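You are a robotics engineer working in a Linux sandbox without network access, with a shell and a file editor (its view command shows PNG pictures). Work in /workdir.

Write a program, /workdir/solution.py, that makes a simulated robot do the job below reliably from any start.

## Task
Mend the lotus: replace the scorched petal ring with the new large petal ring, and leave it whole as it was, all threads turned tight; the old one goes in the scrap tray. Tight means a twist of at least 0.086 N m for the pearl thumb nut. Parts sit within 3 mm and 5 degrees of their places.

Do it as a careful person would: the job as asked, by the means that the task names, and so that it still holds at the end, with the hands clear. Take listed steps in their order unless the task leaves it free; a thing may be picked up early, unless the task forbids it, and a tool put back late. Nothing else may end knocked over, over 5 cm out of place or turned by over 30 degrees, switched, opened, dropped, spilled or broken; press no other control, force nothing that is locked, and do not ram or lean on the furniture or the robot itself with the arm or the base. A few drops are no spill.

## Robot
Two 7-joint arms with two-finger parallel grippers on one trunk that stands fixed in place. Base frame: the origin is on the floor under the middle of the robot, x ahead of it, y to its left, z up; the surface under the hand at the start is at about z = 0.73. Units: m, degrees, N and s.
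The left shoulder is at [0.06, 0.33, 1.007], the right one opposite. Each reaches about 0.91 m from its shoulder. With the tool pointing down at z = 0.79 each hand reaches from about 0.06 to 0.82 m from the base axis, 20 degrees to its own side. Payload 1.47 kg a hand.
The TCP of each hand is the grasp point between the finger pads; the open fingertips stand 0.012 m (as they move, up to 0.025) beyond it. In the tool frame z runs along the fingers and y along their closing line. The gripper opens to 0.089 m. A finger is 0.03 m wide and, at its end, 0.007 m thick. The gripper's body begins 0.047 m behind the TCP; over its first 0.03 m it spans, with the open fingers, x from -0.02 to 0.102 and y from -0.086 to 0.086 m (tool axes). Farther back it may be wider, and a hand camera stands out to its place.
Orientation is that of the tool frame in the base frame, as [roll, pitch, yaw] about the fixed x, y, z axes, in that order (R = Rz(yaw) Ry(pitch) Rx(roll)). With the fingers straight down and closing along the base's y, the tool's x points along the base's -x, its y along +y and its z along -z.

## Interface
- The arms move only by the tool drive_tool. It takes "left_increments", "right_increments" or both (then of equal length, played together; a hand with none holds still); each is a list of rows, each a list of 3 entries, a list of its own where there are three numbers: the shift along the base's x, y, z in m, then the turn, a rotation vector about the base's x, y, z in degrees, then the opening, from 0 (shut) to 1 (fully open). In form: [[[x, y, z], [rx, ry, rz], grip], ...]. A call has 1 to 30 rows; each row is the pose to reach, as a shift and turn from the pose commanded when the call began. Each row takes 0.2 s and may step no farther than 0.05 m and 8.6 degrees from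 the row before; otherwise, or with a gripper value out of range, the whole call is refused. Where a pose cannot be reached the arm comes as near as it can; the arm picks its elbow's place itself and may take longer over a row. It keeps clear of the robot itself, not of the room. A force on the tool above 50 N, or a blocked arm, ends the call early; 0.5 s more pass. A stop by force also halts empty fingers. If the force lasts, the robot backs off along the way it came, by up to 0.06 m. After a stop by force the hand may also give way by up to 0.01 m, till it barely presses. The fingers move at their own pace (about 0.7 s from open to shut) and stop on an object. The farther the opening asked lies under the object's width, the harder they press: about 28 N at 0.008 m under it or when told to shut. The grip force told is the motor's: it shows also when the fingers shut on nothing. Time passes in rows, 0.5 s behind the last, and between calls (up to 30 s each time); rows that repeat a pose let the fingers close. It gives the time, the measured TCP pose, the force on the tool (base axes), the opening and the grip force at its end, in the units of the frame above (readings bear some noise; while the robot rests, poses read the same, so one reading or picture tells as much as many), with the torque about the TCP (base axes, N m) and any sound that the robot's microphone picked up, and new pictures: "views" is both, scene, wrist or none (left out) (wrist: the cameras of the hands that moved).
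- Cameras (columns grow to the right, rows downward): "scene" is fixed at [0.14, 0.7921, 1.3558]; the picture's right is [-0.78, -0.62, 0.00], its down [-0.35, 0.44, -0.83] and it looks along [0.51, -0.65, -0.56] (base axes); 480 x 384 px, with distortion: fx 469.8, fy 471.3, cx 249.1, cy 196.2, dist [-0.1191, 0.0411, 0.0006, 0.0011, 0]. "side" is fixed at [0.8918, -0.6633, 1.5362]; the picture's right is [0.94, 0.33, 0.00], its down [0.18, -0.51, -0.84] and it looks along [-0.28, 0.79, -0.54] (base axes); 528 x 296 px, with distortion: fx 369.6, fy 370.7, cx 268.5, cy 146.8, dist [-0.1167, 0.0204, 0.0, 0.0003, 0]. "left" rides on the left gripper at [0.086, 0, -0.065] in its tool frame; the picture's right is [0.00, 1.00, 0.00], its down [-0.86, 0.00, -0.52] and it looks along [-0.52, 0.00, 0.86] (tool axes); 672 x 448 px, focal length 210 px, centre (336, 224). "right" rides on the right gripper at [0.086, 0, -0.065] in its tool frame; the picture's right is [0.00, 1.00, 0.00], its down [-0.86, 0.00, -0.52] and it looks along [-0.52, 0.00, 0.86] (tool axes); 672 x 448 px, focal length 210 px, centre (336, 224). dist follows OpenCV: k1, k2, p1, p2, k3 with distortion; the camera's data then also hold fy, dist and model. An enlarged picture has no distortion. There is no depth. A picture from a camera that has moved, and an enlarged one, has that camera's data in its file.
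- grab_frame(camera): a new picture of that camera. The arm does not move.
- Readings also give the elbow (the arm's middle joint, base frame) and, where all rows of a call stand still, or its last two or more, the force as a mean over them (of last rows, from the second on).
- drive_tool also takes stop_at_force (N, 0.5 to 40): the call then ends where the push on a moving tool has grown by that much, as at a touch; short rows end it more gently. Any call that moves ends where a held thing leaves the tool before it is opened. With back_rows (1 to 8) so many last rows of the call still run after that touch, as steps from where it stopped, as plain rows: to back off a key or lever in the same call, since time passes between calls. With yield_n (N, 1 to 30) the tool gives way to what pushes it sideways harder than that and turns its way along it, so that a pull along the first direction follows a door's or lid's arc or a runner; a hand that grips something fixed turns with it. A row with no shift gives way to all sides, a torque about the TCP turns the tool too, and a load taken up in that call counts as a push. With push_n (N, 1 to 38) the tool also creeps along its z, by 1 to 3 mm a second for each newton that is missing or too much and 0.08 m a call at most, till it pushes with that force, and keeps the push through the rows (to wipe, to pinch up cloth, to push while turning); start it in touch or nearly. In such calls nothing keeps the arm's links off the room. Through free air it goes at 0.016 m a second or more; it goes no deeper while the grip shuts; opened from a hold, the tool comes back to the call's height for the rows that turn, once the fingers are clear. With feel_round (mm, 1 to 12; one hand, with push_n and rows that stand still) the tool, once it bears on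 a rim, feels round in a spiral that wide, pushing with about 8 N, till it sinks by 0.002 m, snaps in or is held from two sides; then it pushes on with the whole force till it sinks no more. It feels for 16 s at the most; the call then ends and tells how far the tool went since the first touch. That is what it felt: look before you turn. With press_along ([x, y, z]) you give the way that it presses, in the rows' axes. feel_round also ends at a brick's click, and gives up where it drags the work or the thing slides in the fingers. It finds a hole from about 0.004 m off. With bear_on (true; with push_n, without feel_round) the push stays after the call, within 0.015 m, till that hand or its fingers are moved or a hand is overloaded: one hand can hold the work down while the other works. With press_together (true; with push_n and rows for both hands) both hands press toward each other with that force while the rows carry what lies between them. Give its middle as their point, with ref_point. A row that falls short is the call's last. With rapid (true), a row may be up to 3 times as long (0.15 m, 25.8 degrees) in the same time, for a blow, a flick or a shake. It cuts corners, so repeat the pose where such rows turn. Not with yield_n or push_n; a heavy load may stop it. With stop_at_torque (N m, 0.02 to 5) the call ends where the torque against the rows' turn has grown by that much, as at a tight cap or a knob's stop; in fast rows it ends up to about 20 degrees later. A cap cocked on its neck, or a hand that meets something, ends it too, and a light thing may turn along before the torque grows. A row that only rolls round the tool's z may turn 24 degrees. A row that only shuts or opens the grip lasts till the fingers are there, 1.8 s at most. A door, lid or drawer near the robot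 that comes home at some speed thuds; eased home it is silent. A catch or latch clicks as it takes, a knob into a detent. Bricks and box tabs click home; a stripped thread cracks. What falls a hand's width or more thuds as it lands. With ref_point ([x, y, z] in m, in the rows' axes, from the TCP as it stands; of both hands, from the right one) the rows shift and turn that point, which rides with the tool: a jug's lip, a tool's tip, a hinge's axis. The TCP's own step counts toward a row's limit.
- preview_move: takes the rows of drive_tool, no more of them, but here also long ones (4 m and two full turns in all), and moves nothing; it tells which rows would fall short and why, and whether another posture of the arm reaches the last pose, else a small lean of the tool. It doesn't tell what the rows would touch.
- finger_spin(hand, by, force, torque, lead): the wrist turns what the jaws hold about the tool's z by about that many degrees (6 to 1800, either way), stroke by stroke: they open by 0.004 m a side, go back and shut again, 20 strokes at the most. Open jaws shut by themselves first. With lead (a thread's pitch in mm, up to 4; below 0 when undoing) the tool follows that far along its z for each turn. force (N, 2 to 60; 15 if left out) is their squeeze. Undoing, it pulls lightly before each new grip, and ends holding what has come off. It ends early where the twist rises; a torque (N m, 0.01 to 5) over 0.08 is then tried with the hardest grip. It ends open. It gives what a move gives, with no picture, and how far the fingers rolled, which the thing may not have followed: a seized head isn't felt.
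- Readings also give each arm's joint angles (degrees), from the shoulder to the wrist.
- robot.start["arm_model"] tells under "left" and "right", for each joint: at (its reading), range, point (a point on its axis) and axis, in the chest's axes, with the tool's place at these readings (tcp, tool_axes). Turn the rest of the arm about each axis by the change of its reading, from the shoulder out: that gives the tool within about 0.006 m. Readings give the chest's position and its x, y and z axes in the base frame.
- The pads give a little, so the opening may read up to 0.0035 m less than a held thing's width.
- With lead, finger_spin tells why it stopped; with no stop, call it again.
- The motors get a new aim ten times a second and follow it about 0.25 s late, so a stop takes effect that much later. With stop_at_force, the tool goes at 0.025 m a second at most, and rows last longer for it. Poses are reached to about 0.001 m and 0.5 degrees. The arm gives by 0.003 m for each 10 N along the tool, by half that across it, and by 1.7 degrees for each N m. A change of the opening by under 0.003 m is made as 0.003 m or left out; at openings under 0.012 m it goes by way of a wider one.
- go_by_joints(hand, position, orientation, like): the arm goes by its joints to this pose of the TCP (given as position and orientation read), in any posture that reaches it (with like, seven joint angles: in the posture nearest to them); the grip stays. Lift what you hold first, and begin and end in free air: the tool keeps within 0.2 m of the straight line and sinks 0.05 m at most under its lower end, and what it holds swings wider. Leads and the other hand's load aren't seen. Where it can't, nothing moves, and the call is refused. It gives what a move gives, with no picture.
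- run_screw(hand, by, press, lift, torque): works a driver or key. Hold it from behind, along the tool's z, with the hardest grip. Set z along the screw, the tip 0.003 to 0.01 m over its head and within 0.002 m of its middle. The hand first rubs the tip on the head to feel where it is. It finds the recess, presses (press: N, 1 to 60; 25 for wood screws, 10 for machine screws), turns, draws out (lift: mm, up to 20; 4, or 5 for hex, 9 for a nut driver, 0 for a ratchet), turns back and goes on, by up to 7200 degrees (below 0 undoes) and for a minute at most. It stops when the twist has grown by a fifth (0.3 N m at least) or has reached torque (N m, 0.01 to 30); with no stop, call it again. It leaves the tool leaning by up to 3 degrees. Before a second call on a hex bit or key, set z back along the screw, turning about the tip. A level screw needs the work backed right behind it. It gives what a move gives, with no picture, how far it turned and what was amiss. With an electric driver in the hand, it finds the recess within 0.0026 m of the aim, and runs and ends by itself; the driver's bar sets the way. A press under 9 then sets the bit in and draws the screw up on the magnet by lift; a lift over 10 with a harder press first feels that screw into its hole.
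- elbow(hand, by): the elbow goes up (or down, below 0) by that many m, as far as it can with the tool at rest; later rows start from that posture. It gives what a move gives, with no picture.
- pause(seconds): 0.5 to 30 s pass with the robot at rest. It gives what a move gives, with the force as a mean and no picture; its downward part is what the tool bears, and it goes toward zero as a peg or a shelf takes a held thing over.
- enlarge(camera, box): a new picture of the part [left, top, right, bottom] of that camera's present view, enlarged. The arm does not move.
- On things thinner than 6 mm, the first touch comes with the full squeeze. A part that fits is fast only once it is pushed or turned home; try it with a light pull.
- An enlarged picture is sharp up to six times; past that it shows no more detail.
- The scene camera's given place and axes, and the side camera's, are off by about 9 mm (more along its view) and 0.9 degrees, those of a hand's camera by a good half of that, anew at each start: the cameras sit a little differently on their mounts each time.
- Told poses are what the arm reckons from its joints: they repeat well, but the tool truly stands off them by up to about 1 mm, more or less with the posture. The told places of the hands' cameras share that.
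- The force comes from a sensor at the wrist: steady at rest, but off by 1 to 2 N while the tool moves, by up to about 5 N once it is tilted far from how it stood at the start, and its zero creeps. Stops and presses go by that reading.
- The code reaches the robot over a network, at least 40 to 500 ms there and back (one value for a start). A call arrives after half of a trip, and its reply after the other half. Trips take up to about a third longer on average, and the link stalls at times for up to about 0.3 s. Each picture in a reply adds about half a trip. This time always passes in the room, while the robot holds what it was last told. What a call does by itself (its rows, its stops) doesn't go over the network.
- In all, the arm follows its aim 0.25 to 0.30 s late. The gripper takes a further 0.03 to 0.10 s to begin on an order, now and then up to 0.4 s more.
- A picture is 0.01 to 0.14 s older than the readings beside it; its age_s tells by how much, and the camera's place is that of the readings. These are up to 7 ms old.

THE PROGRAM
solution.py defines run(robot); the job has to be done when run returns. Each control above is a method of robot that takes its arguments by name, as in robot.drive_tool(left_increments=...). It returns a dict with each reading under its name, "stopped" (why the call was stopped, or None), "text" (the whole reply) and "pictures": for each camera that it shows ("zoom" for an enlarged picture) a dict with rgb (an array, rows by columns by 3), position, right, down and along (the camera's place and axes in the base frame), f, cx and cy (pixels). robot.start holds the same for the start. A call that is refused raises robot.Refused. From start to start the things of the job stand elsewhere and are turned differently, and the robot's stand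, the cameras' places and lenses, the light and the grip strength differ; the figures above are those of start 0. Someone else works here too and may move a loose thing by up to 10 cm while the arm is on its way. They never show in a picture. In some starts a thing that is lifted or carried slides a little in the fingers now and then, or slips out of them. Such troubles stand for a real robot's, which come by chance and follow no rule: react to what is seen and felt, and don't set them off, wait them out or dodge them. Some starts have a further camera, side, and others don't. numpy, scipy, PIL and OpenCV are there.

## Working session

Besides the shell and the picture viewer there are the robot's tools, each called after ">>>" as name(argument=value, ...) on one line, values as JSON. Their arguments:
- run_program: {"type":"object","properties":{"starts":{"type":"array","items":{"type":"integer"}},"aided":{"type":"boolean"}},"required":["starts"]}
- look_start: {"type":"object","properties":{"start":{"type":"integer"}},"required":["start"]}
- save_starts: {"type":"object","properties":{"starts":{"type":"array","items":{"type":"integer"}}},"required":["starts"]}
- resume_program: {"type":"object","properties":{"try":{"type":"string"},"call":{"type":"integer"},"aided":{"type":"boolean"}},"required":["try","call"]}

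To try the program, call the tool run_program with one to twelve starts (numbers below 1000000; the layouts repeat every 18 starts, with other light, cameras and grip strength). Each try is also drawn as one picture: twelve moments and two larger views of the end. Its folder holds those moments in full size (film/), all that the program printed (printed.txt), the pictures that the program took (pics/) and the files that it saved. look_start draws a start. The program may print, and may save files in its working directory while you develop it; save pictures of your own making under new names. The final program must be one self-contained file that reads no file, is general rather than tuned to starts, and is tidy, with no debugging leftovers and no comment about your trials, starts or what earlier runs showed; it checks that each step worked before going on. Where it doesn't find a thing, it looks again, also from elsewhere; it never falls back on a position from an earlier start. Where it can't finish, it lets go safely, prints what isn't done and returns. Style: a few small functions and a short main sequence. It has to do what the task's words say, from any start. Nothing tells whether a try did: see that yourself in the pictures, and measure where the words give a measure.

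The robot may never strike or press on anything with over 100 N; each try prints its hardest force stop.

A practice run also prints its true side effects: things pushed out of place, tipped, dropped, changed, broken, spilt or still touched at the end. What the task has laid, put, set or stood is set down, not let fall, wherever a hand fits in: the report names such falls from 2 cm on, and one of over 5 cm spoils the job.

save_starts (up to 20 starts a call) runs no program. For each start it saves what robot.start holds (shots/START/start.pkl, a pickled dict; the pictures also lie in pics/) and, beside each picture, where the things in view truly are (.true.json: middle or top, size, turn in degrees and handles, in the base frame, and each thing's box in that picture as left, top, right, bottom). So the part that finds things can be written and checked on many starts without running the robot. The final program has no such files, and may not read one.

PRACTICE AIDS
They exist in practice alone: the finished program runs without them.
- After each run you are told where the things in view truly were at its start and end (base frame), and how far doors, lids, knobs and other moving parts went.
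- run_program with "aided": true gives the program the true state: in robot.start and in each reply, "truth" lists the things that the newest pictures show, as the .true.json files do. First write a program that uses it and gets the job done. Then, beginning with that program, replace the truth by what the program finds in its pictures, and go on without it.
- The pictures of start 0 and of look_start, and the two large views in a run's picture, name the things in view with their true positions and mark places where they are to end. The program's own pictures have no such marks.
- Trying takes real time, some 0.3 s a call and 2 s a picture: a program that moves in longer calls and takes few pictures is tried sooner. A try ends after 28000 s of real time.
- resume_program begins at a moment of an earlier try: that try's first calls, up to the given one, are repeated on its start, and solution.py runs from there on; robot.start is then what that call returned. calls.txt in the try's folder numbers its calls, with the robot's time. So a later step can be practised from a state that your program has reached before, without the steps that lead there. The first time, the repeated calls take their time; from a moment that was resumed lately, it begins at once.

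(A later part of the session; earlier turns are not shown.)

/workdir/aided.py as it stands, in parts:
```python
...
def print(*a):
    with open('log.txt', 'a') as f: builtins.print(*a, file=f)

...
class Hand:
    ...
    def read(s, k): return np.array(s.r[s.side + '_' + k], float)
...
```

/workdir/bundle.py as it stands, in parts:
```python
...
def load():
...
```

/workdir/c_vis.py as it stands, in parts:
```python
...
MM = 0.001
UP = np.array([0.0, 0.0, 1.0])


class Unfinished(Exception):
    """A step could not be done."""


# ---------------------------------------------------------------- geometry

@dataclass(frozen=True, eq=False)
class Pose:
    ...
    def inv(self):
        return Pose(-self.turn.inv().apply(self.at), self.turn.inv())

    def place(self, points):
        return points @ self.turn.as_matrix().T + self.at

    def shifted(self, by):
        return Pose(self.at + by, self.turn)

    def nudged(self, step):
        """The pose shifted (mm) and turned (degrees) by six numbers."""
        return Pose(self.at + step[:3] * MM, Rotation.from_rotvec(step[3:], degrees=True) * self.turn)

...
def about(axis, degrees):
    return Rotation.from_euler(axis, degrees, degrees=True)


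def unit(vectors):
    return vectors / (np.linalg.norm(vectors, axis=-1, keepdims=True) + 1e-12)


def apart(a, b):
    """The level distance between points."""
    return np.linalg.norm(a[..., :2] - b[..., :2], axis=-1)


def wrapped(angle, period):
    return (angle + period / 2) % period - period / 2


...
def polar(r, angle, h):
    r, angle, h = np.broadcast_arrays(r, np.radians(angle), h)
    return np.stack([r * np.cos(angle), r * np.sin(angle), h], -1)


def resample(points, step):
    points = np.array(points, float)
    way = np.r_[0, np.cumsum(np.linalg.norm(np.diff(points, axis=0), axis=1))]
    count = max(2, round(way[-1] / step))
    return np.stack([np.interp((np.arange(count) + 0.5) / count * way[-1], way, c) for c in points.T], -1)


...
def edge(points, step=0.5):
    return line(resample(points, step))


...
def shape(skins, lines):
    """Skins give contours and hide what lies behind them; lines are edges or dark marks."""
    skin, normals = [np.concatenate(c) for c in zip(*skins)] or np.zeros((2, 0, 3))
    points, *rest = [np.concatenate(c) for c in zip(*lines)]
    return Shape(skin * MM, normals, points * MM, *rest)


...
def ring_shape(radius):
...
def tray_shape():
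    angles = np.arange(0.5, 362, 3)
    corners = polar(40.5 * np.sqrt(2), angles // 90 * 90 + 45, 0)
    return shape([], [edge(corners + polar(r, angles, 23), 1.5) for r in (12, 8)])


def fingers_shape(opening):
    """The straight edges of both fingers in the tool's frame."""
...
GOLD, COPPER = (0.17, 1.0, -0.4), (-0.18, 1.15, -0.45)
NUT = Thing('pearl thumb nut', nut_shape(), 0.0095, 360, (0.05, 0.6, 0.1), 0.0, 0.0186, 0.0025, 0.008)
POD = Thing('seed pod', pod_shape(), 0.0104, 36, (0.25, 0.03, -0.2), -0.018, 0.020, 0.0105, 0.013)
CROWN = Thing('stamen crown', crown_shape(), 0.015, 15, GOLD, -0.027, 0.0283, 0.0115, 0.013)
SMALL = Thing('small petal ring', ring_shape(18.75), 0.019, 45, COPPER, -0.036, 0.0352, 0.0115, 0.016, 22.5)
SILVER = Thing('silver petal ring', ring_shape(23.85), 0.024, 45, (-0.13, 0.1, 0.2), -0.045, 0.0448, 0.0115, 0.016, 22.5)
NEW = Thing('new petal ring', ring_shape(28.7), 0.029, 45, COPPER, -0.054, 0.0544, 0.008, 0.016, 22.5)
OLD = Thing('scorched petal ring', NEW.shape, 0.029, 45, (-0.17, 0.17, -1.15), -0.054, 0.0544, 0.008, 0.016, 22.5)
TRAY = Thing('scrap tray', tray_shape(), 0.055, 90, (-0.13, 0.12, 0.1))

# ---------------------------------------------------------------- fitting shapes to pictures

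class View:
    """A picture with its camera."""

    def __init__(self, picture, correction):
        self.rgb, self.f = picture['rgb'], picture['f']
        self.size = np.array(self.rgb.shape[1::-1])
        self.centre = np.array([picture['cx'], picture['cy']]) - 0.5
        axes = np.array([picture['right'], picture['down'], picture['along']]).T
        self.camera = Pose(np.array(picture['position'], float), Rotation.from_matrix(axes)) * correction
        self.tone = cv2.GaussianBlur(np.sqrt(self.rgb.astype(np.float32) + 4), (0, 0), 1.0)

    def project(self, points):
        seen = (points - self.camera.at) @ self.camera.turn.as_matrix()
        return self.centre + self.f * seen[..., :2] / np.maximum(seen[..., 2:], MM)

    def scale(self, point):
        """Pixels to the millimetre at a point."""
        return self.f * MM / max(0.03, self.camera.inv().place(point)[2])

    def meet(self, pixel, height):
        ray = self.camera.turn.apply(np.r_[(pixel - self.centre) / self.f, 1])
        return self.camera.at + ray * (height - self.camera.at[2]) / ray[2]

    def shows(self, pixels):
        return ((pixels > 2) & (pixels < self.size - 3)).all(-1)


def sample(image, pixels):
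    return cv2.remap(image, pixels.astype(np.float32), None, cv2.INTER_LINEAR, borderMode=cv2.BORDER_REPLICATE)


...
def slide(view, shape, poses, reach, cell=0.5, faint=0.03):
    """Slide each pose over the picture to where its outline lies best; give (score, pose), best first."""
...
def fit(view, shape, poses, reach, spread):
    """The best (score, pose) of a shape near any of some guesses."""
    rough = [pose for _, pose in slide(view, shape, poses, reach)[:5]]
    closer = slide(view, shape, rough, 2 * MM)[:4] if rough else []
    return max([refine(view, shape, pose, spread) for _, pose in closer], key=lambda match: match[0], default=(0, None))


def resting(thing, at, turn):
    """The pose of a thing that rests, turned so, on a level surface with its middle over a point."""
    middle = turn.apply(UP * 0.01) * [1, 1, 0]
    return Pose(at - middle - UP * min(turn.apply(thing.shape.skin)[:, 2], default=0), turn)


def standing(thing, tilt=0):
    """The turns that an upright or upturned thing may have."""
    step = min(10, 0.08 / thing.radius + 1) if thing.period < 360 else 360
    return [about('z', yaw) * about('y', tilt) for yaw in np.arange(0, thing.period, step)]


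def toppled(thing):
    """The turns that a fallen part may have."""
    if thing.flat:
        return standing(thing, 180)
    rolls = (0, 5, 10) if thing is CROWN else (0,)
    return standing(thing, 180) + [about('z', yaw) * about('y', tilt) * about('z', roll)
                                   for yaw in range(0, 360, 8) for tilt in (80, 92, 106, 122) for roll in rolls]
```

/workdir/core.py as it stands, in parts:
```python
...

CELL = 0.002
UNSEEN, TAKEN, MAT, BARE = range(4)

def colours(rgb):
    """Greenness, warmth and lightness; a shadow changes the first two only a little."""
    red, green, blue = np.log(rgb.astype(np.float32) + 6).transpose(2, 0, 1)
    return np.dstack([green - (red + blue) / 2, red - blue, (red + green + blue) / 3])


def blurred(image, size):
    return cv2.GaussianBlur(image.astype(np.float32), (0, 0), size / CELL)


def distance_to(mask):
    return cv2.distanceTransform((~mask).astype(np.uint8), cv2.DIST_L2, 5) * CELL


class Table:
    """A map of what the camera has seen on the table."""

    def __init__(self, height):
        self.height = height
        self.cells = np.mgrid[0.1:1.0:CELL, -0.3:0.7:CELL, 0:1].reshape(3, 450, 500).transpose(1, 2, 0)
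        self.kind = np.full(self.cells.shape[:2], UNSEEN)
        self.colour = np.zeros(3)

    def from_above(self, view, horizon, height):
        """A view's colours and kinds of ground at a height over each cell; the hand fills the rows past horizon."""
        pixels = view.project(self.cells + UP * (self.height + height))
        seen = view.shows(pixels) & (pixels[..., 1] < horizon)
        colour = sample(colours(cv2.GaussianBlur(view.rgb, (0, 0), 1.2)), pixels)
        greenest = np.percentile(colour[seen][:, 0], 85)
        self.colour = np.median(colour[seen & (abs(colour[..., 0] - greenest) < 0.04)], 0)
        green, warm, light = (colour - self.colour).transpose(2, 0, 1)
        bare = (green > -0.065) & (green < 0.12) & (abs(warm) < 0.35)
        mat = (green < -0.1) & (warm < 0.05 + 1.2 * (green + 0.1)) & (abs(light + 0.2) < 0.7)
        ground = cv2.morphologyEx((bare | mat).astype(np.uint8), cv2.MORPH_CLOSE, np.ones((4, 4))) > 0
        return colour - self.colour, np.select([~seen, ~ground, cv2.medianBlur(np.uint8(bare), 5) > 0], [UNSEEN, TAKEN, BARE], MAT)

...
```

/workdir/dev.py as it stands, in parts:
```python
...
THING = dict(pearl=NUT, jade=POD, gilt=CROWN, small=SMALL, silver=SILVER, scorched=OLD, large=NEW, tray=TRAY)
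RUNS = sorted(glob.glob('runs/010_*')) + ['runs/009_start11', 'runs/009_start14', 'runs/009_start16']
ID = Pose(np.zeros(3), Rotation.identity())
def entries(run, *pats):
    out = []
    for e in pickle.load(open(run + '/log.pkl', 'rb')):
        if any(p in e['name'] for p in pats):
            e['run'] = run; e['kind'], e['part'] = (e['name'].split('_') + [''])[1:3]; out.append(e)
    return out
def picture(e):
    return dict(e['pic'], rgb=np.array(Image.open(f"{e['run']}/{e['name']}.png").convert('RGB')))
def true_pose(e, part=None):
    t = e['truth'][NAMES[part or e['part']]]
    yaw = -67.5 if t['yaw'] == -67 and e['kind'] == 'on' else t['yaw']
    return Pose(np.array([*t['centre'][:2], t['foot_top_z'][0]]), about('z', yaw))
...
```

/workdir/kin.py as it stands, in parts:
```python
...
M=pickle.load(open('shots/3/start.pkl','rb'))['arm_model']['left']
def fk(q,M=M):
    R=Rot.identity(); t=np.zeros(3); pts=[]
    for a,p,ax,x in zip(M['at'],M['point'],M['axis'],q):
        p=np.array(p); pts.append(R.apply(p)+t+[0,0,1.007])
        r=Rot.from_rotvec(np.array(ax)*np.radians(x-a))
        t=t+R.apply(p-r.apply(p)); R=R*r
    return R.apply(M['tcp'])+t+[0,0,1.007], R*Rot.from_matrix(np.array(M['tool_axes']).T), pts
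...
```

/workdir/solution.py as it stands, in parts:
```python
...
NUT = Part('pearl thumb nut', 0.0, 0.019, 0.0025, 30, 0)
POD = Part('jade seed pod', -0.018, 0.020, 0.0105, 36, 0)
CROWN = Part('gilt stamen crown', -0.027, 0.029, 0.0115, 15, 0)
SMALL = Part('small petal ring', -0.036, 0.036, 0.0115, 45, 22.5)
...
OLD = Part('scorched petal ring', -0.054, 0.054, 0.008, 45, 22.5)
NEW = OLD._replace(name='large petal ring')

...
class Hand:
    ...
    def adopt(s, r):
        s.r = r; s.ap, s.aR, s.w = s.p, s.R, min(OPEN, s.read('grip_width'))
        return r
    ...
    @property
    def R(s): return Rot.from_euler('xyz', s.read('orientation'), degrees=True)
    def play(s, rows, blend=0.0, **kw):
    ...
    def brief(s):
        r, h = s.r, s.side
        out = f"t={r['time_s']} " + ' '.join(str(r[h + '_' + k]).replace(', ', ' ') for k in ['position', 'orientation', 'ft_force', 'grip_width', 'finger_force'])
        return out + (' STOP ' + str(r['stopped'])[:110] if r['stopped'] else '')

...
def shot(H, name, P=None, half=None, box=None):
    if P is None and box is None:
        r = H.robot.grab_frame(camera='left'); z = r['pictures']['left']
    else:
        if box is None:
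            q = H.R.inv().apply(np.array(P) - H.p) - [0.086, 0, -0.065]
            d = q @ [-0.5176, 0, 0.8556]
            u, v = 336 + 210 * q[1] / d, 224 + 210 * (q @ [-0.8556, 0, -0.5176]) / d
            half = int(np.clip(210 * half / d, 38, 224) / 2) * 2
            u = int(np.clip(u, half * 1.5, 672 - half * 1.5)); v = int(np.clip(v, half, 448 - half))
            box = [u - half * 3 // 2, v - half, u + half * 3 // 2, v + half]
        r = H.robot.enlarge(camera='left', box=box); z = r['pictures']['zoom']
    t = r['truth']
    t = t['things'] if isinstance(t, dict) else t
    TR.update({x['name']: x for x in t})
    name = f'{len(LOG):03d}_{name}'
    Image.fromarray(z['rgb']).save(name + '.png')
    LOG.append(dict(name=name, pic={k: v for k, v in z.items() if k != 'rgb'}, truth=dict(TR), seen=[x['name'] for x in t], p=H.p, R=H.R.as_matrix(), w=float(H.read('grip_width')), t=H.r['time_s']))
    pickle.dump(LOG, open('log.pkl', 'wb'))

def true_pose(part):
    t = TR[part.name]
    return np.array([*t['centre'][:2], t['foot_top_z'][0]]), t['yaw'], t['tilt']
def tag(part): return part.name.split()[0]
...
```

View /workdir/v/a.png

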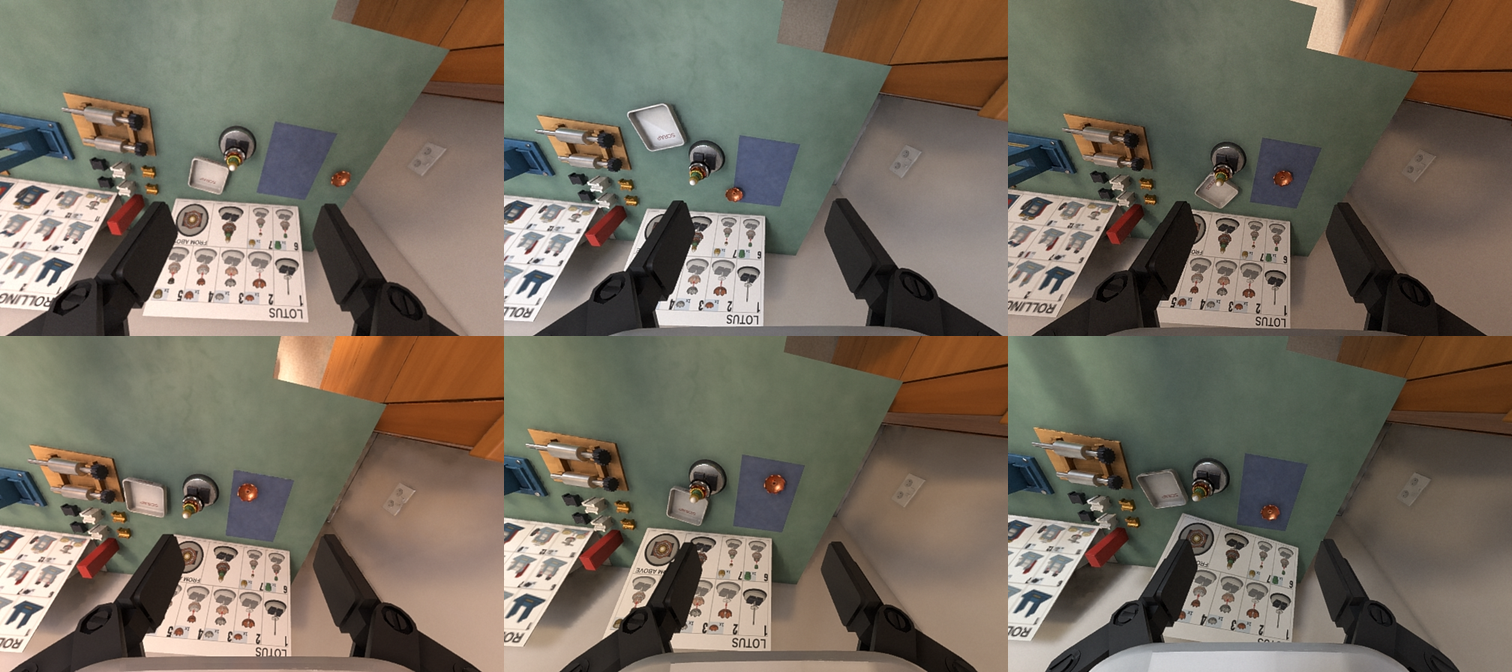

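```bash
cd /workdir && export OMP_NUM_THREADS=1 OPENBLAS_NUM_THREADS=1 && python - <<'E'
import re
s=open('c_vis.py').read()
s=s.replace("ring_shape(28.7)","ring_shape(28.9)")
s=s.replace("[edge(corners + polar(r, angles, 23), 1.5) for r in (12, 8)]","[edge(corners + polar(12, angles, 23.5), 1.5)]")
open('c_vis.py','w').write(s)
E
cat c_vis.py c_map.py > core.py
cat > n0.py <<'E'
from dev import *
C={k:ID.nudged(v) for k,v in pickle.load(open('C.pkl','rb')).items()}
for run in RUNS:
    es=entries(run,'on_pearl','seat_pearl')
    for e in es:
        v=View(picture(e),C[run,'high']); out=[]; t0=time.time()
        sc,nut=fit(v,NUT.shape,[true_pose(e,'pearl')],.004,[2,2,1,1.5,1.5,5]); cover=nut.place(NUT.shape.skin)
        for n in ['jade','gilt','small','silver','scorched' if e['kind']=='on' else 'large']:
            th=THING[n]; foot=np.r_[nut.at[:2],0.84+th.seat]
            S=th.shape._replace(skin=np.r_[th.shape.skin,cover-foot],normals=np.r_[th.shape.normals,0*cover])
            sc,p=fit(v,S,[Pose(foot,r) for r in standing(th)],.002,[1,1,1,1,1,5])
            sc0,p0=fit(v,th.shape,[Pose(foot,r) for r in standing(th)],.002,[1,1,1,1,1,5])
            ty=true_pose(e,n).yaw
            out.append(f"{n[:3]} {sc:.2f}/{sc0:.2f} {wrapped(p.yaw-ty,th.period):5.1f}/{wrapped(p0.yaw-ty,th.period):5.1f}")
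            cover=np.r_[cover,p.place(th.shape.skin)]
        print(run[-7:],e['kind'],*out,round(time.time()-t0,1))
E
python n0.py; grep -h finger_spin runs/010_start0/calls.txt | head; grep -n -B2 -A2 finger_spin runs/010_start0/calls.txt | cut -c1-150 | head -20; grep -h END runs/010_*/log.txt | cut -c1-260
```

```text
_start0 on jad 0.69/0.50  -0.2/ -0.2 gil 0.53/0.34  -0.5/ -0.5 sma 0.51/0.23  -0.0/ -4.9 sil 0.48/0.27  -0.1/ -0.7 sco 0.11/0.16  -1.0/-11.8 10.1
_start0 seat jad 0.71/0.50  -0.2/ -0.2 gil 0.53/0.34   0.1/ -0.4 sma 0.55/0.26   0.4/ -4.6 sil 0.44/0.32  -0.1/ -0.2 lar 0.27/0.17  -0.7/ -3.1 9.6
_start1 on jad 0.71/0.51  -0.1/ -0.1 gil 0.56/0.37  -0.2/ -0.6 sma 0.55/0.39   0.2/  0.3 sil 0.56/0.38  -0.1/ -0.2 sco 0.16/0.17   0.0/-18.1 13.5
start10 on jad 0.68/0.48  -0.2/ -0.2 gil 0.50/0.32  -0.1/ -1.0 sma 0.49/0.34  -0.3/ -0.2 sil 0.54/0.35   0.0/  0.0 sco 0.23/0.16  -0.2/ 18.6 13.3
start10 seat jad 0.65/0.47   0.0/  0.0 gil 0.57/0.35  -0.0/ -0.4 sma 0.49/0.32   0.3/  0.1 sil 0.58/0.38   0.2/  0.2 lar 0.43/0.27  -0.4/ -0.3 12.8
start13 on jad 0.73/0.52  -0.0/  0.0 gil 0.56/0.37   0.1/ -0.1 sma 0.50/0.34   0.2/  0.2 sil 0.59/0.39   0.0/  0.1 sco 0.17/0.17  21.9/ 19.2 10.5
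start13 seat jad 0.76/0.54  -0.3/ -0.3 gil 0.56/0.38  -0.3/ -0.3 sma 0.52/0.35   0.4/  0.3 sil 0.59/0.39  -0.1/ -0.2 lar 0.43/0.28  -0.2/ -0.2 8.7
start15 on jad 0.60/0.44  -0.2/ -0.2 gil 0.45/0.31   0.2/ -0.3 sma 0.46/0.31  -0.0/ -0.0 sil 0.46/0.31   0.1/  0.2 sco 0.10/0.13  -7.2/-11.1 9.8
start15 seat jad 0.56/0.41  -0.1/ -0.2 gil 0.51/0.32  -0.4/ -0.5 sma 0.47/0.22  -0.3/ -2.5 sil 0.44/0.30   0.4/  0.4 lar 0.26/0.17   0.3/  0.5 9.1
_start2 on jad 0.72/0.51  -0.1/ -0.0 gil 0.53/0.34  -0.0/ -0.2 sma 0.51/0.27   0.2/-14.7 sil 0.51/0.35  -0.0/ -0.1 sco 0.11/0.16   1.1/-19.3 8.4
_start2 seat jad 0.73/0.51  -0.0/ -0.1 gil 0.56/0.38  -0.1/ -0.2 sma 0.54/0.35   0.5/  0.7 sil 0.51/0.34   0.0/ -0.1 lar 0.32/0.23  -0.1/  0.0 7.6
_start3 on jad 0.74/0.53  -0.2/ -0.3 gil 0.57/0.38  -0.1/ -0.3 sma 0.55/0.26   0.2/ -8.1 sil 0.55/0.37  -0.1/ -0.2 sco 0.13/0.17  10.4/-17.9 9.2
_start3 seat jad 0.74/0.54  -0.2/ -0.1 gil 0.60/0.38   0.3/ -0.3 sma 0.52/0.25  -0.5/ 14.1 sil 0.57/0.37   0.2/  0.1 lar 0.32/0.23  -0.4/ -0.2 9.1
_start4 on jad 0.63/0.46  -0.0/ -0.1 gil 0.53/0.38   0.2/  0.1 sma 0.48/0.32   0.1/  0.0 sil 0.55/0.37   0.0/ -0.1 sco 0.19/0.19  15.7/ 14.7 8.3
_start5 on jad 0.72/0.50  -0.1/ -0.1 gil 0.54/0.34   0.0/ -0.3 sma 0.52/0.35  -0.4/  0.0 sil 0.48/0.33   0.0/  0.0 sco 0.10/0.14  -7.8/ 18.6 8.4
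_start5 seat jad 0.72/0.51  -0.1/ -0.0 gil 0.59/0.37  -0.1/ -0.3 sma 0.53/0.36  -0.1/  0.0 sil 0.47/0.25  -0.3/ -0.9 lar 0.27/0.15   0.1/ -3.5 7.5
_start6 on jad 0.67/0.47   0.1/  0.1 gil 0.53/0.37   0.0/ -0.1 sma 0.52/0.34   0.1/ -0.0 sil 0.59/0.39   0.1/  0.1 sco 0.19/0.19 -17.5/-18.6 7.7
_start6 seat jad 0.71/0.51   0.3/  0.4 gil 0.56/0.34   0.3/ -0.6 sma 0.52/0.36   0.4/  0.5 sil 0.55/0.39  -0.4/ -0.4 lar 0.49/0.31   0.2/ -0.0 7.8
_start8 on jad 0.67/0.47  -0.4/ -0.4 gil 0.52/0.33  -0.2/ -0.9 sma 0.49/0.32  -0.0/ -0.4 sil 0.49/0.26  -0.2/ -0.7 sco 0.12/0.14  -0.0/ 11.0 7.5
_start8 seat jad 0.71/0.50   0.2/  0.3 gil 0.53/0.32  -0.1/ -1.1 sma 0.49/0.33   0.1/  0.2 sil 0.48/0.33   0.2/  0.1 lar 0.27/0.19  -0.2/ -0.3 7.4
_start9 on jad 0.69/0.50  -0.1/ -0.1 gil 0.55/0.38  -0.0/ -0.0 sma 0.52/0.34  -0.0/ -0.0 sil 0.50/0.34   0.1/  0.1 sco 0.11/0.16   0.6/-18.8 7.1
_start9 seat jad 0.71/0.51   0.2/  0.2 gil 0.56/0.38   0.1/  0.1 sma 0.53/0.31   0.2/  1.2 sil 0.46/0.33   0.1/  0.0 lar 0.29/0.14   0.1/  7.5 7.3
start11 on jad 0.68/0.48   0.1/  0.1 gil 0.53/0.33   0.4/  0.2 sma 0.48/0.22   0.2/ -7.4 sil 0.44/0.20   0.1/ -1.0 sco 0.08/0.13   0.2/-11.5 10.7
start11 seat jad 0.61/0.43  -0.1/ -0.4 gil 0.48/0.30   0.0/ -1.5 sma 0.49/0.23   0.2/-18.8 sil 0.40/0.30   0.4/  0.3 lar 0.12/0.19   3.4/  0.4 9.9
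start14 on jad 0.65/0.44  -0.2/ -0.3 gil 0.54/0.35  -0.1/ -0.3 sma 0.52/0.35   0.1/ -0.1 sil 0.57/0.39  -0.1/ -0.1 sco 0.24/0.17  -0.0/-18.6 11.7
start16 on jad 0.66/0.48  -0.1/ -0.1 gil 0.53/0.35  -0.1/ -0.9 sma 0.51/0.35   0.2/  0.1 sil 0.55/0.38   0.0/ -0.1 sco 0.14/0.18  -0.4/ 21.6 8.0
start16 seat jad 0.70/0.50  -0.1/ -0.2 gil 0.51/0.35   0.0/ -0.7 sma 0.52/0.35   0.3/  0.1 sil 0.59/0.40  -0.5/ -0.5 lar 0.38/0.26   0.2/  0.3 9.7
311 501.4 s finger_spin
309-309 463.2 s drive_tool
310-310 468.1 s drive_tool
311:311 501.4 s finger_spin
312-312 502.7 s drive_tool
313-313 503.6 s drive_tool
END [('large', -89.0, 0, np.float64(0.786)), ('silver', -67.0, 0, np.float64(0.795)), ('small', -90.0, 0, np.float64(0.804)), ('gilt', -67.0, 0, np.float64(0.813)), ('jade', -90.0, 0, np.float64(0.822)), ('pearl', 150.0, 0, np.float64(0.84))]
END [('large', -134.0, 0, np.float64(0.786)), ('silver', -67.0, 0, np.float64(0.795)), ('small', -90.0, 0, np.float64(0.804)), ('gilt', -67.0, 0, np.float64(0.813)), ('jade', -90.0, 0, np.float64(0.822)), ('pearl', 165.0, 0, np.float64(0.84))]
END [('large', 135.0, 0, np.float64(0.786)), ('silver', -67.0, 0, np.float64(0.795)), ('small', -91.0, 0, np.float64(0.804)), ('gilt', -67.0, 0, np.float64(0.813)), ('jade', -89.0, 0, np.float64(0.822)), ('pearl', 166.0, 0, np.float64(0.84))]
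END [('large', 90.0, 0, np.float64(0.786)), ('silver', -67.0, 0, np.float64(0.795)), ('small', -90.0, 0, np.float64(0.804)), ('gilt', -67.0, 0, np.float64(0.813)), ('jade', -89.0, 0, np.float64(0.822)), ('pearl', -164.0, 0, np.float64(0.84))]
END [('large', 90.0, 0, np.float64(0.786)), ('silver', -67.0, 0, np.float64(0.795)), ('small', -91.0, 0, np.float64(0.804)), ('gilt', -67.0, 0, np.float64(0.813)), ('jade', -89.0, 0, np.float64(0.822)), ('pearl', 140.0, 0, np.float64(0.84))]
END [('large', -135.0, 0, np.float64(0.786)), ('silver', -67.0, 0, np.float64(0.795)), ('small', -89.0, 0, np.float64(0.804)), ('gilt', -67.0, 0, np.float64(0.813)), ('jade', -89.0, 0, np.float64(0.822)), ('pearl', 158.0, 0, np.float64(0.84))]
END [('large', -45.0, 0, np.float64(0.786)), ('silver', -67.0, 0, np.float64(0.795)), ('small', -90.0, 0, np.float64(0.804)), ('gilt', -67.0, 0, np.float64(0.813)), ('jade', -89.0, 0, np.float64(0.822)), ('pearl', 157.0, 0, np.float64(0.84))]
END [('large', -180.0, 0, np.float64(0.786)), ('silver', -67.0, 0, np.float64(0.795)), ('small', -90.0, 0, np.float64(0.804)), ('gilt', -67.0, 0, np.float64(0.813)), ('jade', -90.0, 0, np.float64(0.822)), ('pearl', 140.0, 0, np.float64(0.84))]
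END [('large', 0.0, 0, np.float64(0.786)), ('silver', -67.0, 0, np.float64(0.795)), ('small', -90.0, 0, np.float64(0.804)), ('gilt', -67.0, 0, np.float64(0.813)), ('jade', -89.0, 0, np.float64(0.822)), ('pearl', 166.0, 0, np.float64(0.84))]
END [('large', -45.0, 0, np.float64(0.786)), ('silver', -67.0, 0, np.float64(0.795)), ('small', -91.0, 0, np.float64(0.804)), ('gilt', -68.0, 0, np.float64(0.813)), ('jade', -90.0, 0, np.float64(0.822)), ('pearl', 145.0, 0, np.float64(0.84))]
```

```bash
cd /workdir && python - <<'E'
import pickle
s=pickle.load(open('shots/0/start.pkl','rb'))
for j in s['arm_model']['left']['joints'] if isinstance(s['arm_model']['left'],dict) else s['arm_model']['left']: print(j)
E
cat runs/010_start0/log.txt | cut -c1-260 | tail -32; cat kin.py | head -50
```

```text
   hover gilt [0.598 0.18  0.853] -67.0 0 ('inhand', [0.4, 0.3, 27.8], 270, 0.0292)
hover t=337.1 [0.5985 0.1798 0.8898] [179.9 0.0 -157.1] [0.1 -1.0 -0.4] 0.0292 27.6 [ 0.0005 -0.0002  0.0004]
   lower 15.0:[0. 0.3 0.2] 13.0:[ 0.1 0.2 -0.1] 10.9:[0. 0.3 0.2] 8.6:[0. 0.3 0. ] 6.8:[0.2 0.3 0.2] 4.6:[0.2 0.2 0.1] 2.5:[0.2 0.3 0.3] 0.4:[0.2 0.3 0.2] -0.7:[0.1 0.2 0. ] shift [0. 0.]
seat t=349.7 [0.5984 0.1798 0.8501] [179.9 0.0 -157.1] [0.4 -0.7 0.0] 0.0292 26.9 STOP stopped in row 6 (left hand): the force on the tool changed by as much as was asked; the commanded pose now li 0.0007
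   seated gilt [0.598 0.18  0.813] -67.0 0 
   view jade [0.468 0.14  0.73 ] -92.0 0 
   best 41 0.6 [ 0.  0. -1.]
grip jade t=363.6 [0.4681 0.1401 0.7657] [-179.8 -0.1 -163.6] [0.3 -0.7 -0.2] 0.02 27.6
   lift jade [0.468 0.14  0.742] -92.0 0 ('inhand', [-0.6, -0.1, 26.5], 252, 0.02)
   best 34 0.1 [ 0.  0. -1.]
   hover jade [0.598 0.18  0.853] -90.0 0 ('inhand', [-0.4, 0.6, 26.8], 252, 0.02)
hover t=370.7 [0.5978 0.1793 0.8888] [179.9 0.1 -162.0] [0.4 -1.0 -0.3] 0.02 28.2 [-0.0002 -0.0007  0.    ]
   lower 14.9:[-0.1 0.2 -0.1] 13.1:[-0.2 0.2 0. ] 10.9:[-0.1 0.3 0. ] 8.6:[-0.2 0.  0.1] 6.7:[-0.2 0.  0.1] 4.7:[-0.2 -0.1 0.1] 2.8:[0. 0. 0.1] 0.8:[-0.2 0.2 0.2] -0.1:[-0.1 0.1 0.2] shift [0. 0.]
seat t=383.4 [0.598 0.1795 0.8578] [179.9 0.0 -162.0] [0.2 -0.8 0.3] 0.02 28.1 STOP stopped in row 6 (left hand): the force on the tool changed by as much as was asked; the commanded pose now li 0.0
   seated jade [0.598 0.18  0.822] -90.0 0 
   view pearl [0.518 0.07  0.73 ] -164.0 0 
   best 46 1.1 [ 0.  0. -1.]
grip pearl t=398.2 [0.5184 0.0702 0.7575] [179.9 0.1 -164.0] [0.1 -0.7 -0.1] 0.0187 21.6
   lift pearl [0.517 0.07  0.742] -164.0 0 ('inhand', [0.9, -0.2, 16.8], 180, 0.0187)
   best 46 1.1 [ 0.  0. -1.]
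   hover pearl [0.597 0.18  0.854] -150.0 0 ('inhand', [1.1, 0.5, 16.4], 180, 0.0187)
hover t=403.7 [0.5982 0.1802 0.8814] [-179.6 -0.1 -150.1] [0.3 -0.9 -0.4] 0.0187 21.4 [0.0002 0.0002 0.0006]
nut down t=416.1 [0.5974 0.1801 0.8733] [-179.7 -0.1 149.9] [-0.8 -0.7 1.9] 0.0187 22.4 0.0055
first t=419.4 [0.5975 0.1795 0.8725] [-179.6 -0.1 -150.4] [0.6 -2.9 2.5] 0.0187 22.2
   pull True 1.2:[ 1.4 -2.4  1.5] 1.2:[ 3.6 -3.2 -1.8] 1.2:[ 2.4 -2.  -2.6] 1.2:[ 6.1 -4.  -6.9] 0.0187
turn t=433.1 [0.5972 0.1796 0.8758] [-179.6 -0.1 -150.3] [0.4 -3.4 0.0] 0.0187 27.0
turn t=441.5 [0.5969 0.1792 0.8746] [-179.7 -0.3 -150.0] [-0.3 -3.3 -0.1] 0.0187 28.3
turn t=450.0 [0.5969 0.179 0.8738] [-179.7 -0.1 -150.1] [-0.6 -3.1 -0.1] 0.0187 28.4
turn t=458.5 [0.5972 0.1795 0.8737] [-179.7 -0.1 -150.5] [0.4 -3.7 -0.5] 0.0187 28.0
turn t=468.1 [0.5973 0.1794 0.8722] [-179.7 -0.2 -150.4] [0.6 -3.4 -0.3] 0.0184 27.8
spin t=501.4 [0.5979 0.18 0.8711] [179.6 -0.7 -75.2] [0.1 -0.8 -0.2] 0.0288 0.2 STOP the twist at the wrist rose to the torque asked for ['fingers rolled: 333.0']
END [('large', -89.0, 0, np.float64(0.786)), ('silver', -67.0, 0, np.float64(0.795)), ('small', -90.0, 0, np.float64(0.804)), ('gilt', -67.0, 0, np.float64(0.813)), ('jade', -90.0, 0, np.float64(0.822)), ('pearl', 150.0, 0, np.float64(0.84))]
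import pickle,numpy as np
from scipy.spatial.transform import Rotation as Rot
from scipy.optimize import least_squares
from lib import down
M=pickle.load(open('shots/3/start.pkl','rb'))['arm_model']['left']
def fk(q,M=M):
    R=Rot.identity(); t=np.zeros(3); pts=[]
    for a,p,ax,x in zip(M['at'],M['point'],M['axis'],q):
        p=np.array(p); pts.append(R.apply(p)+t+[0,0,1.007])
        r=Rot.from_rotvec(np.array(ax)*np.radians(x-a))
        t=t+R.apply(p-r.apply(p)); R=R*r
    return R.apply(M['tcp'])+t+[0,0,1.007], R*Rot.from_matrix(np.array(M['tool_axes']).T), pts
def ik(p,R,q0=(20,10,0,100,0,70,-120)):
    def f(q):
        a,b,_=fk(q); return np.r_[(a-p)*1000,(b*R.inv()).as_rotvec(degrees=True)*5,q[2]*0.05]
    lo,hi=np.array(M['range']).T
    s=least_squares(f,q0,bounds=(lo,hi)); return s.x,np.linalg.norm(s.fun[:6])
if __name__=='__main__':
    for p,yaw,lean in [((0.42,0.2,1.0),45,0),((0.45,0.2,0.95),45,0),((0.4,0.14,0.765),22,0),((0.548,0.18,0.868),22,0),((0.698,0.08,0.868),22,0),((0.698,0.08,0.92),22,0),((0.698,0.08,0.96),22,0),((0.645,0.5,0.76),45,0),((0.776,0.088,0.76),10,0),((0.776,0.088,0.76),10,8),((0.776,0.088,0.76),10,12),((0.776,0.088,0.76),10,16),((0.694,-0.072,0.77),0,10),((0.694,-0.072,0.86),0,10)]:
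        q,e=ik(np.array(p),down(yaw,lean)); print(p,yaw,lean,q.round(0),round(e,1),fk(q)[2][3].round(3))Traceback (most recent call last):
  File "<stdin>", line 3, in <module>
KeyError: 'joints'
```

```bash
cd /workdir && export OMP_NUM_THREADS=1 OPENBLAS_NUM_THREADS=1 && python - <<'E'
from kin import *
print(M['range'])
# postures for steep leans
for dist in (0.42,0.5,0.6):
  for tw in (60,90,120,150,180,210,240,270):
    out=[]
    p=np.array([0.06+dist*np.cos(-.3),0.33+dist*np.sin(-.3),0.77]); q=np.array((20,10,0,100,0,70,-180+tw),float)
    for lean in range(0,-61,-5):
        R=Rot.from_euler('z',tw-17,degrees=True)*Rot.from_euler('y',180-lean,degrees=True)
        def f(x):
            a,b,_=fk(x); return np.r_[(a-p)*1000,(b*R.inv()).as_rotvec(degrees=True)*5,(x-q)*0.02]
        lo,hi=np.array(M['range']).T
        s=least_squares(f,np.clip(q,lo+.1,hi-.1),bounds=(lo,hi)); q=s.x
    print(dist,tw,q.round(0),round(np.linalg.norm(s.fun[:6]),1))
E
```

```text
[[-175.0, 175.0], [-116.0, 118.0], [-175.0, 175.0], [-3.0, 181.0], [-175.0, 175.0], [-95.0, 178.0], [-175.0, 175.0]]
0.42 60 [  -8.   45.    7.   99.   31.   88. -154.] 0.0
0.42 90 [ -17.   33.   10.  121.   51.   70. -152.] 0.0
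0.42 120 [ -20.   23.   13.  140.   83.   55. -159.] 0.0
0.42 150 [ -16.   15.   16.  153.  128.   49. -172.] 0.0
0.42 180 [ 17.  47.  -0. 159.   0. -86.   0.] 0.0
0.42 210 [  55.   16.  -21.  153. -127.   48.  173.] 0.0
0.42 240 [ 58.  23. -16. 140. -82.  54. 159.] 0.0
0.42 270 [ 54.  34. -13. 121. -50.  69. 152.] 0.0
0.5 60 [  -9.   58.   13.   75.   28.   95. -144.] 0.0
0.5 90 [ -21.   44.   20.  105.   45.   68. -141.] 0.0
0.5 120 [ -36.   36.   36.  127.   73.   42. -149.] 0.0
0.5 150 [-64.  72.  61. 148.  -6. -32. -80.] 0.0
0.5 180 [ 17.  45.   0. 147.   0. -72.  -0.] 0.0
0.5 210 [ 98.  71. -60. 148.   9. -31.  78.] 0.0
0.5 240 [ 75.  39. -41. 127. -69.  39. 147.] 0.0
0.5 270 [ 58.  45. -22. 105. -43.  67. 140.] 0.0
0.6 60 [  -8.   89.   46.   23.   -0.  110. -124.] 20.1
0.6 90 [ -18.   60.   25.   78.   36.   72. -128.] 0.0
0.6 120 [ -37.   54.   46.  108.   50.   31. -129.] 0.0
0.6 150 [-50.  73.  60. 128.  -5. -24. -73.] 0.0
0.6 180 [ 17.  48.   0. 129.   0. -57.  -0.] 0.0
0.6 210 [ 84.  72. -60. 128.   7. -24.  72.] 0.0
0.6 240 [ 74.  56. -49. 108. -46.  30. 127.] 0.0
0.6 270 [ 53.  61. -27.  77. -35.  72. 127.] 0.0
```

```bash
cd /workdir && python - <<'E'
s=open('c_map.py').read()
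s=s.replace('''CELL = 0.002
''','''TABLE = 0.73
CELL = 0.002
''')
s=s.replace('''    def __init__(self, height):
        self.height = height
        self.cells = np.mgrid[0.1:1.0:CELL, -0.3:0.7:CELL, 0:1].reshape(3, 450, 500).transpose(1, 2, 0)
''','''    def __init__(self):
        self.cells = np.mgrid[0.1:1.0:CELL, -0.3:0.7:CELL, 0:1].reshape(3, 450, 500).transpose(1, 2, 0) + UP * TABLE
''')
s=s[:s.index("    def from_above")]+'''    def from_above(self, view, height):
        """The colours and the kinds of ground that a view shows at a height over each cell."""
        pixels = view.project(self.cells + UP * height)
        seen = view.shows(pixels) & (pixels[..., 1] < view.horizon)
        colour = sample(colours(cv2.GaussianBlur(view.rgb, (0, 0), 1.2)), pixels)
        greenest = np.percentile(colour[seen][:, 0], 85)
        self.colour = np.median(colour[seen & (abs(colour[..., 0] - greenest) < 0.04)], 0)
        green, warm, light = (colour - self.colour).transpose(2, 0, 1)
        bare = (green > -0.065) & (green < 0.12) & (abs(warm) < 0.35)
        mat = (green < -0.1) & (warm < 0.05 + 1.2 * (green + 0.1)) & (abs(light + 0.2) < 0.7)
        ground = cv2.morphologyEx(np.uint8(bare | mat), cv2.MORPH_CLOSE, np.ones((4, 4))) > 0
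        kind = np.select([~seen, ~ground, cv2.medianBlur(np.uint8(bare), 5) > 0], [UNSEEN, TAKEN, BARE], MAT)
        return colour - self.colour, kind

    def update(self, view):
        _, kind = self.from_above(view, 0)
        self.kind = np.where(kind == UNSEEN, self.kind, kind)
        taken = self.kind == TAKEN
        large = taken & (distance_to(distance_to(self.kind > TAKEN) > 0.08) < 0.085)
        self.to_tall = distance_to(large & (self.cells[..., 0] > 0.35))

    def to_things(self, ignored, radius):
        """For each cell, the distance to the next thing, but for the one at a place."""
        return distance_to((self.kind == TAKEN) & (apart(self.cells, ignored) > radius))

    def likely(self, view, colour, radius, height, near=None):
        """Places that show a patch of some colour and size, the likeliest first."""
        shown, kind = self.from_above(view, height)
        like = np.exp(-np.sum(((blurred(shown, 0.003) - colour) / [0.25, 0.6, 1.2]) ** 2, 2)) * (kind == TAKEN)
        score = blurred(like, 0.55 * radius) - blurred(np.maximum(like, 0.25 * (kind == TAKEN)), 1.6 * radius)
        score *= (apart(self.cells, SHOULDER) < 0.85) * (1 if near is None else np.exp(-apart(self.cells, near) / 0.3))
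        places = []
        while len(places) < 6 and score.max() > 0.04:
            places.append(self.cells[np.unravel_index(score.argmax(), score.shape)])
            score[apart(self.cells, places[-1]) < radius + 0.012] = 0
        return places

    def under(self, values, points):
        index = np.clip((points[..., :2] - self.cells[0, 0, :2]) // CELL, 0, np.array(values.shape) - 1).astype(int)
        return values[index[..., 0], index[..., 1]]
'''
s=s.replace('''        self.colour = np.zeros(3)
''','''        self.to_tall = np.ones(self.kind.shape)     # large things, such as the leaflet and the wall, may be tall
        self.colour = np.zeros(3)
''')
open('c_map.py','w').write(s)

s=open('c_vis.py').read()
s=s.replace('''UP = np.array([0.0, 0.0, 1.0])
''','''UP, LEVEL, NONE = np.array([[0.0, 0, 1], [1, 1, 0], [0, 0, 0]])
SHOULDER = np.array([0.06, 0.33, 1.007])
''')
s=s.replace('''    """A step could not be done."""
''','''    """A step could not be done."""


class Slipped(Unfinished):
    """A part has left the fingers."""
''')
s=s.replace('''    def nudged(self, step):''','''    def raised_to(self, height):
        return Pose(self.at * LEVEL + UP * height, self.turn)

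    def nudged(self, step):''')
s=s.replace('''    """A picture with its camera."""

    def __init__(self, picture, correction):
        self.rgb, self.f = picture['rgb'], picture['f']
''','''    """A picture with its camera; the hand fills its rows from the horizon on."""

    def __init__(self, picture, correction, nearest=NONE):
        self.rgb, self.f = picture['rgb'], picture['f']
''')
s=s.replace('''        self.tone = cv2.GaussianBlur(np.sqrt(self.rgb.astype(np.float32) + 4), (0, 0), 1.0)
''','''        self.tone = cv2.GaussianBlur(np.sqrt(self.rgb.astype(np.float32) + 4), (0, 0), 1.0)
        self.horizon = self.project(nearest)[1]
''')
s=s.replace("turn.apply(UP * 0.01) * [1, 1, 0]","turn.apply(UP * 0.01) * LEVEL")
open('c_vis.py','w').write(s)
E
cat > c_job.py <<'E'


# ---------------------------------------------------------------- the hand and its camera

OPEN = 0.0887
LOW_LEAN, HIGH_LEAN = -60, 20


def down(yaw, lean=0.0):
    """The hand pointing down; a positive lean lowers its camera's side."""
    return about('z', yaw) * about('y', 180 - lean)


def heading(at):
    return np.degrees(np.arctan2(at[1] - SHOULDER[1], at[0] - SHOULDER[0]))


def twist(pose):
    """The hand's yaw from the arm's heading; the wrist allows 15 to 345 degrees."""
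    return (pose.yaw - heading(pose.at)) % 360


def overhead(at, height):
    return Pose(at, down(heading(at) + 35)).raised_to(height)


def within_reach(pose):
    """The pose, drawn toward the shoulder if the wrist would be too far from it."""
    wrist = pose.place(-0.247 * UP) - SHOULDER
    beyond = np.hypot(*wrist[:2]) - 0.076 - np.sqrt(max(0, 0.632 ** 2 - wrist[2] ** 2))
    return pose.shifted(-unit(wrist * LEVEL) * max(0, beyond))


def route(start, end, step):
    """Poses a row apart that lead from one pose to another, turning the wrist the way that it can go."""
    swing = twist(end) + heading(end.at) - twist(start) - heading(start.at)
    tip = (about('z', -swing) * end.turn * start.turn.inv()).as_rotvec(degrees=True)
    count = int(np.linalg.norm(end.at - start.at) / step + (abs(swing) + np.linalg.norm(tip)) / 8) + 1
    return [within_reach(Pose(start.at + share * (end.at - start.at),
                              about('z', share * swing) * Rotation.from_rotvec(share * tip, degrees=True) * start.turn))
            for share in np.arange(1, count + 1) / count]


def finger_length(opening):
    return np.interp(opening / MM, [0, 19, 28, 38, 48, 58, 70, 89], [24.6, 25.3, 25, 24.3, 23.3, 21.8, 18.8, 12.5]) * MM


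def hand_points(opening):
    """Points on the fingertips, fingers, body, camera and wrist, in the tool's frame."""
    half, tip = opening / 2 / MM, finger_length(opening) / MM
    ribs = [[(15, half, tip - 2), (15, half + 8, tip - 2), (15, half + 15, 0), (20, half + 45, -30), (40, 55, -55)],
            [(-15, half, tip - 2), (-15, half + 8, tip - 2), (-15, half + 15, 0), (-20, half + 45, -30), (-40, 55, -55)],
            [(40, 18, -47), (105, 18, -47), (105, 18, -90)],
            [(-45, 45, -100), (-45, 45, -280)], [(45, 45, -100), (45, 45, -280)]]
    points = np.concatenate([np.r_[rib, resample(rib, 15)] for rib in ribs]) * MM
    return np.r_[points, points * [1, -1, 1]]


class Hand:
    """A hand, with the part that it holds (load) and that part's pose in the tool's frame (hold)."""

    def __init__(self, robot, side):
        self.robot, self.side, self.load, self.hold = robot, side, None, None
        self.adopt(robot.start)

    def adopt(self, reply):
        self.reply = reply
        self.aim, self.opening = self.pose, min(OPEN, self.read('grip_width'))

    def read(self, name):
        return np.array(self.reply[f'{self.side}_{name}'], float)

    @property
    def pose(self):
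        return Pose(self.read('position'), Rotation.from_euler('xyz', self.read('orientation'), degrees=True))

    @property
    def force(self):
        return self.read('ft_force')

    def holds(self, part):
        return self.read('finger_force') > 8 and abs(self.read('grip_width') - part.width) < 5 * MM

    def play(self, rows, trust=0.0, **options):
        """Play rows of shift, turn and opening, and tell whether they ran out; trust weighs the pose read then."""
        increments = [[shift.tolist(), turn.tolist(), float(min(1, opening / OPEN))] for shift, turn, opening in rows]
        self.reply = self.robot.drive_tool(**{f'{self.side}_increments': increments}, views='none', **options)
        shift, turn, self.opening = rows[-1]
        aim = self.aim.nudged(np.r_[shift / MM, turn])
        error = np.r_[(self.pose.at - aim.at) / MM, (self.pose.turn * aim.turn.inv()).as_rotvec(degrees=True)]
        arrived = not self.reply['stopped'] and np.linalg.norm(error[:3]) < 6 and np.linalg.norm(error[3:]) < 6
        self.aim = aim.nudged(error * trust) if arrived else self.pose
        if self.load and not self.holds(self.load):
            part, self.load = self.load, None
            raise Slipped(f'the {part.name} slipped out of the fingers')
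        return arrived

    def go(self, *stops, step=0.035, trust=0.3, **options):
        """Move through some poses, and tell whether the last was reached."""
        poses = [pose for start, end in zip((self.aim,) + stops, stops) for pose in route(start, end, step)]
        return all(self.play([(pose.at - self.aim.at, (pose.turn * self.aim.turn.inv()).as_rotvec(degrees=True), self.opening)
                              for pose in poses[first:first + 21]], trust, **options)
                   for first in range(0, len(poses), 21))

    def move(self, *stops):
        if not self.go(*stops):
            raise Unfinished('the hand was held up on its way')

    def shift(self, by, **options):
        return self.go(self.aim.shifted(by), trust=0, **options)

    def grip(self, opening):
        if abs(opening - self.opening) > MM:
            self.play([(NONE, NONE, opening)] * 2)

    def release(self):
        part, self.load = self.load, None
        self.grip(part.width + 0.012)


class Camera:
    """The camera on a hand."""

    def __init__(self, hand):
        self.hand, self.correction = hand, Pose(NONE, Rotation.identity())
        self.lens = View(hand.reply['pictures'][hand.side], self.correction)
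        self.lens.camera = hand.pose.inv() * self.lens.camera

    def wide(self):
        nearest = self.hand.pose.place(np.array([0.035, 0, 0.04] if self.hand.load else [0.02, 0, 0.026]))
        return View(self.hand.robot.grab_frame(camera=self.hand.side)['pictures'][self.hand.side], self.correction, nearest)

    def close(self, point, radius):
        """An enlarged view of what lies round a point."""
        point = self.hand.pose.inv().place(point)
        half = int(np.clip(self.lens.scale(point) * radius / MM, 38, 220)) // 2 * np.array([3, 2])
        middle = np.clip(self.lens.project(point), half, self.lens.size - half).astype(int)
        reply = self.hand.robot.enlarge(camera=self.hand.side, box=np.r_[middle - half, middle + half].tolist())
        return View(reply['pictures']['zoom'], self.correction)

    def calibrate(self):
        """Find how the camera sits on its mount from where it shows the fingers; tell whether that worked."""
        self.hand.grip(0.04)
        tool = self.hand.pose
        view = self.close(tool.at, 0.033)
        guesses = [tool.shifted(view.camera.turn.apply(np.array(offset) * MM))
                   for offset in product((-8, 0, 8), (-8, 0, 8), range(-20, 21, 3))]
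        score, seen = fit(view, fingers_shape(self.hand.read('grip_width')), guesses, 0.006, [9, 9, 9, 1, 1, 1])
        if score > 0.6:
            self.correction = view.camera.inv() * tool * seen.inv() * view.camera
            self.lens.camera = self.lens.camera * self.correction
        return score > 0.6


# ---------------------------------------------------------------- getting about

CARRY = TABLE + 0.19
NUT_FOOT = TABLE + 0.11
STEM_TIP = NUT_FOOT + 0.008
LOTUS_OUTLINE = [(0.05, 0.045), (0.03, 0.1), (0.01, 0.13)]      # radius and height
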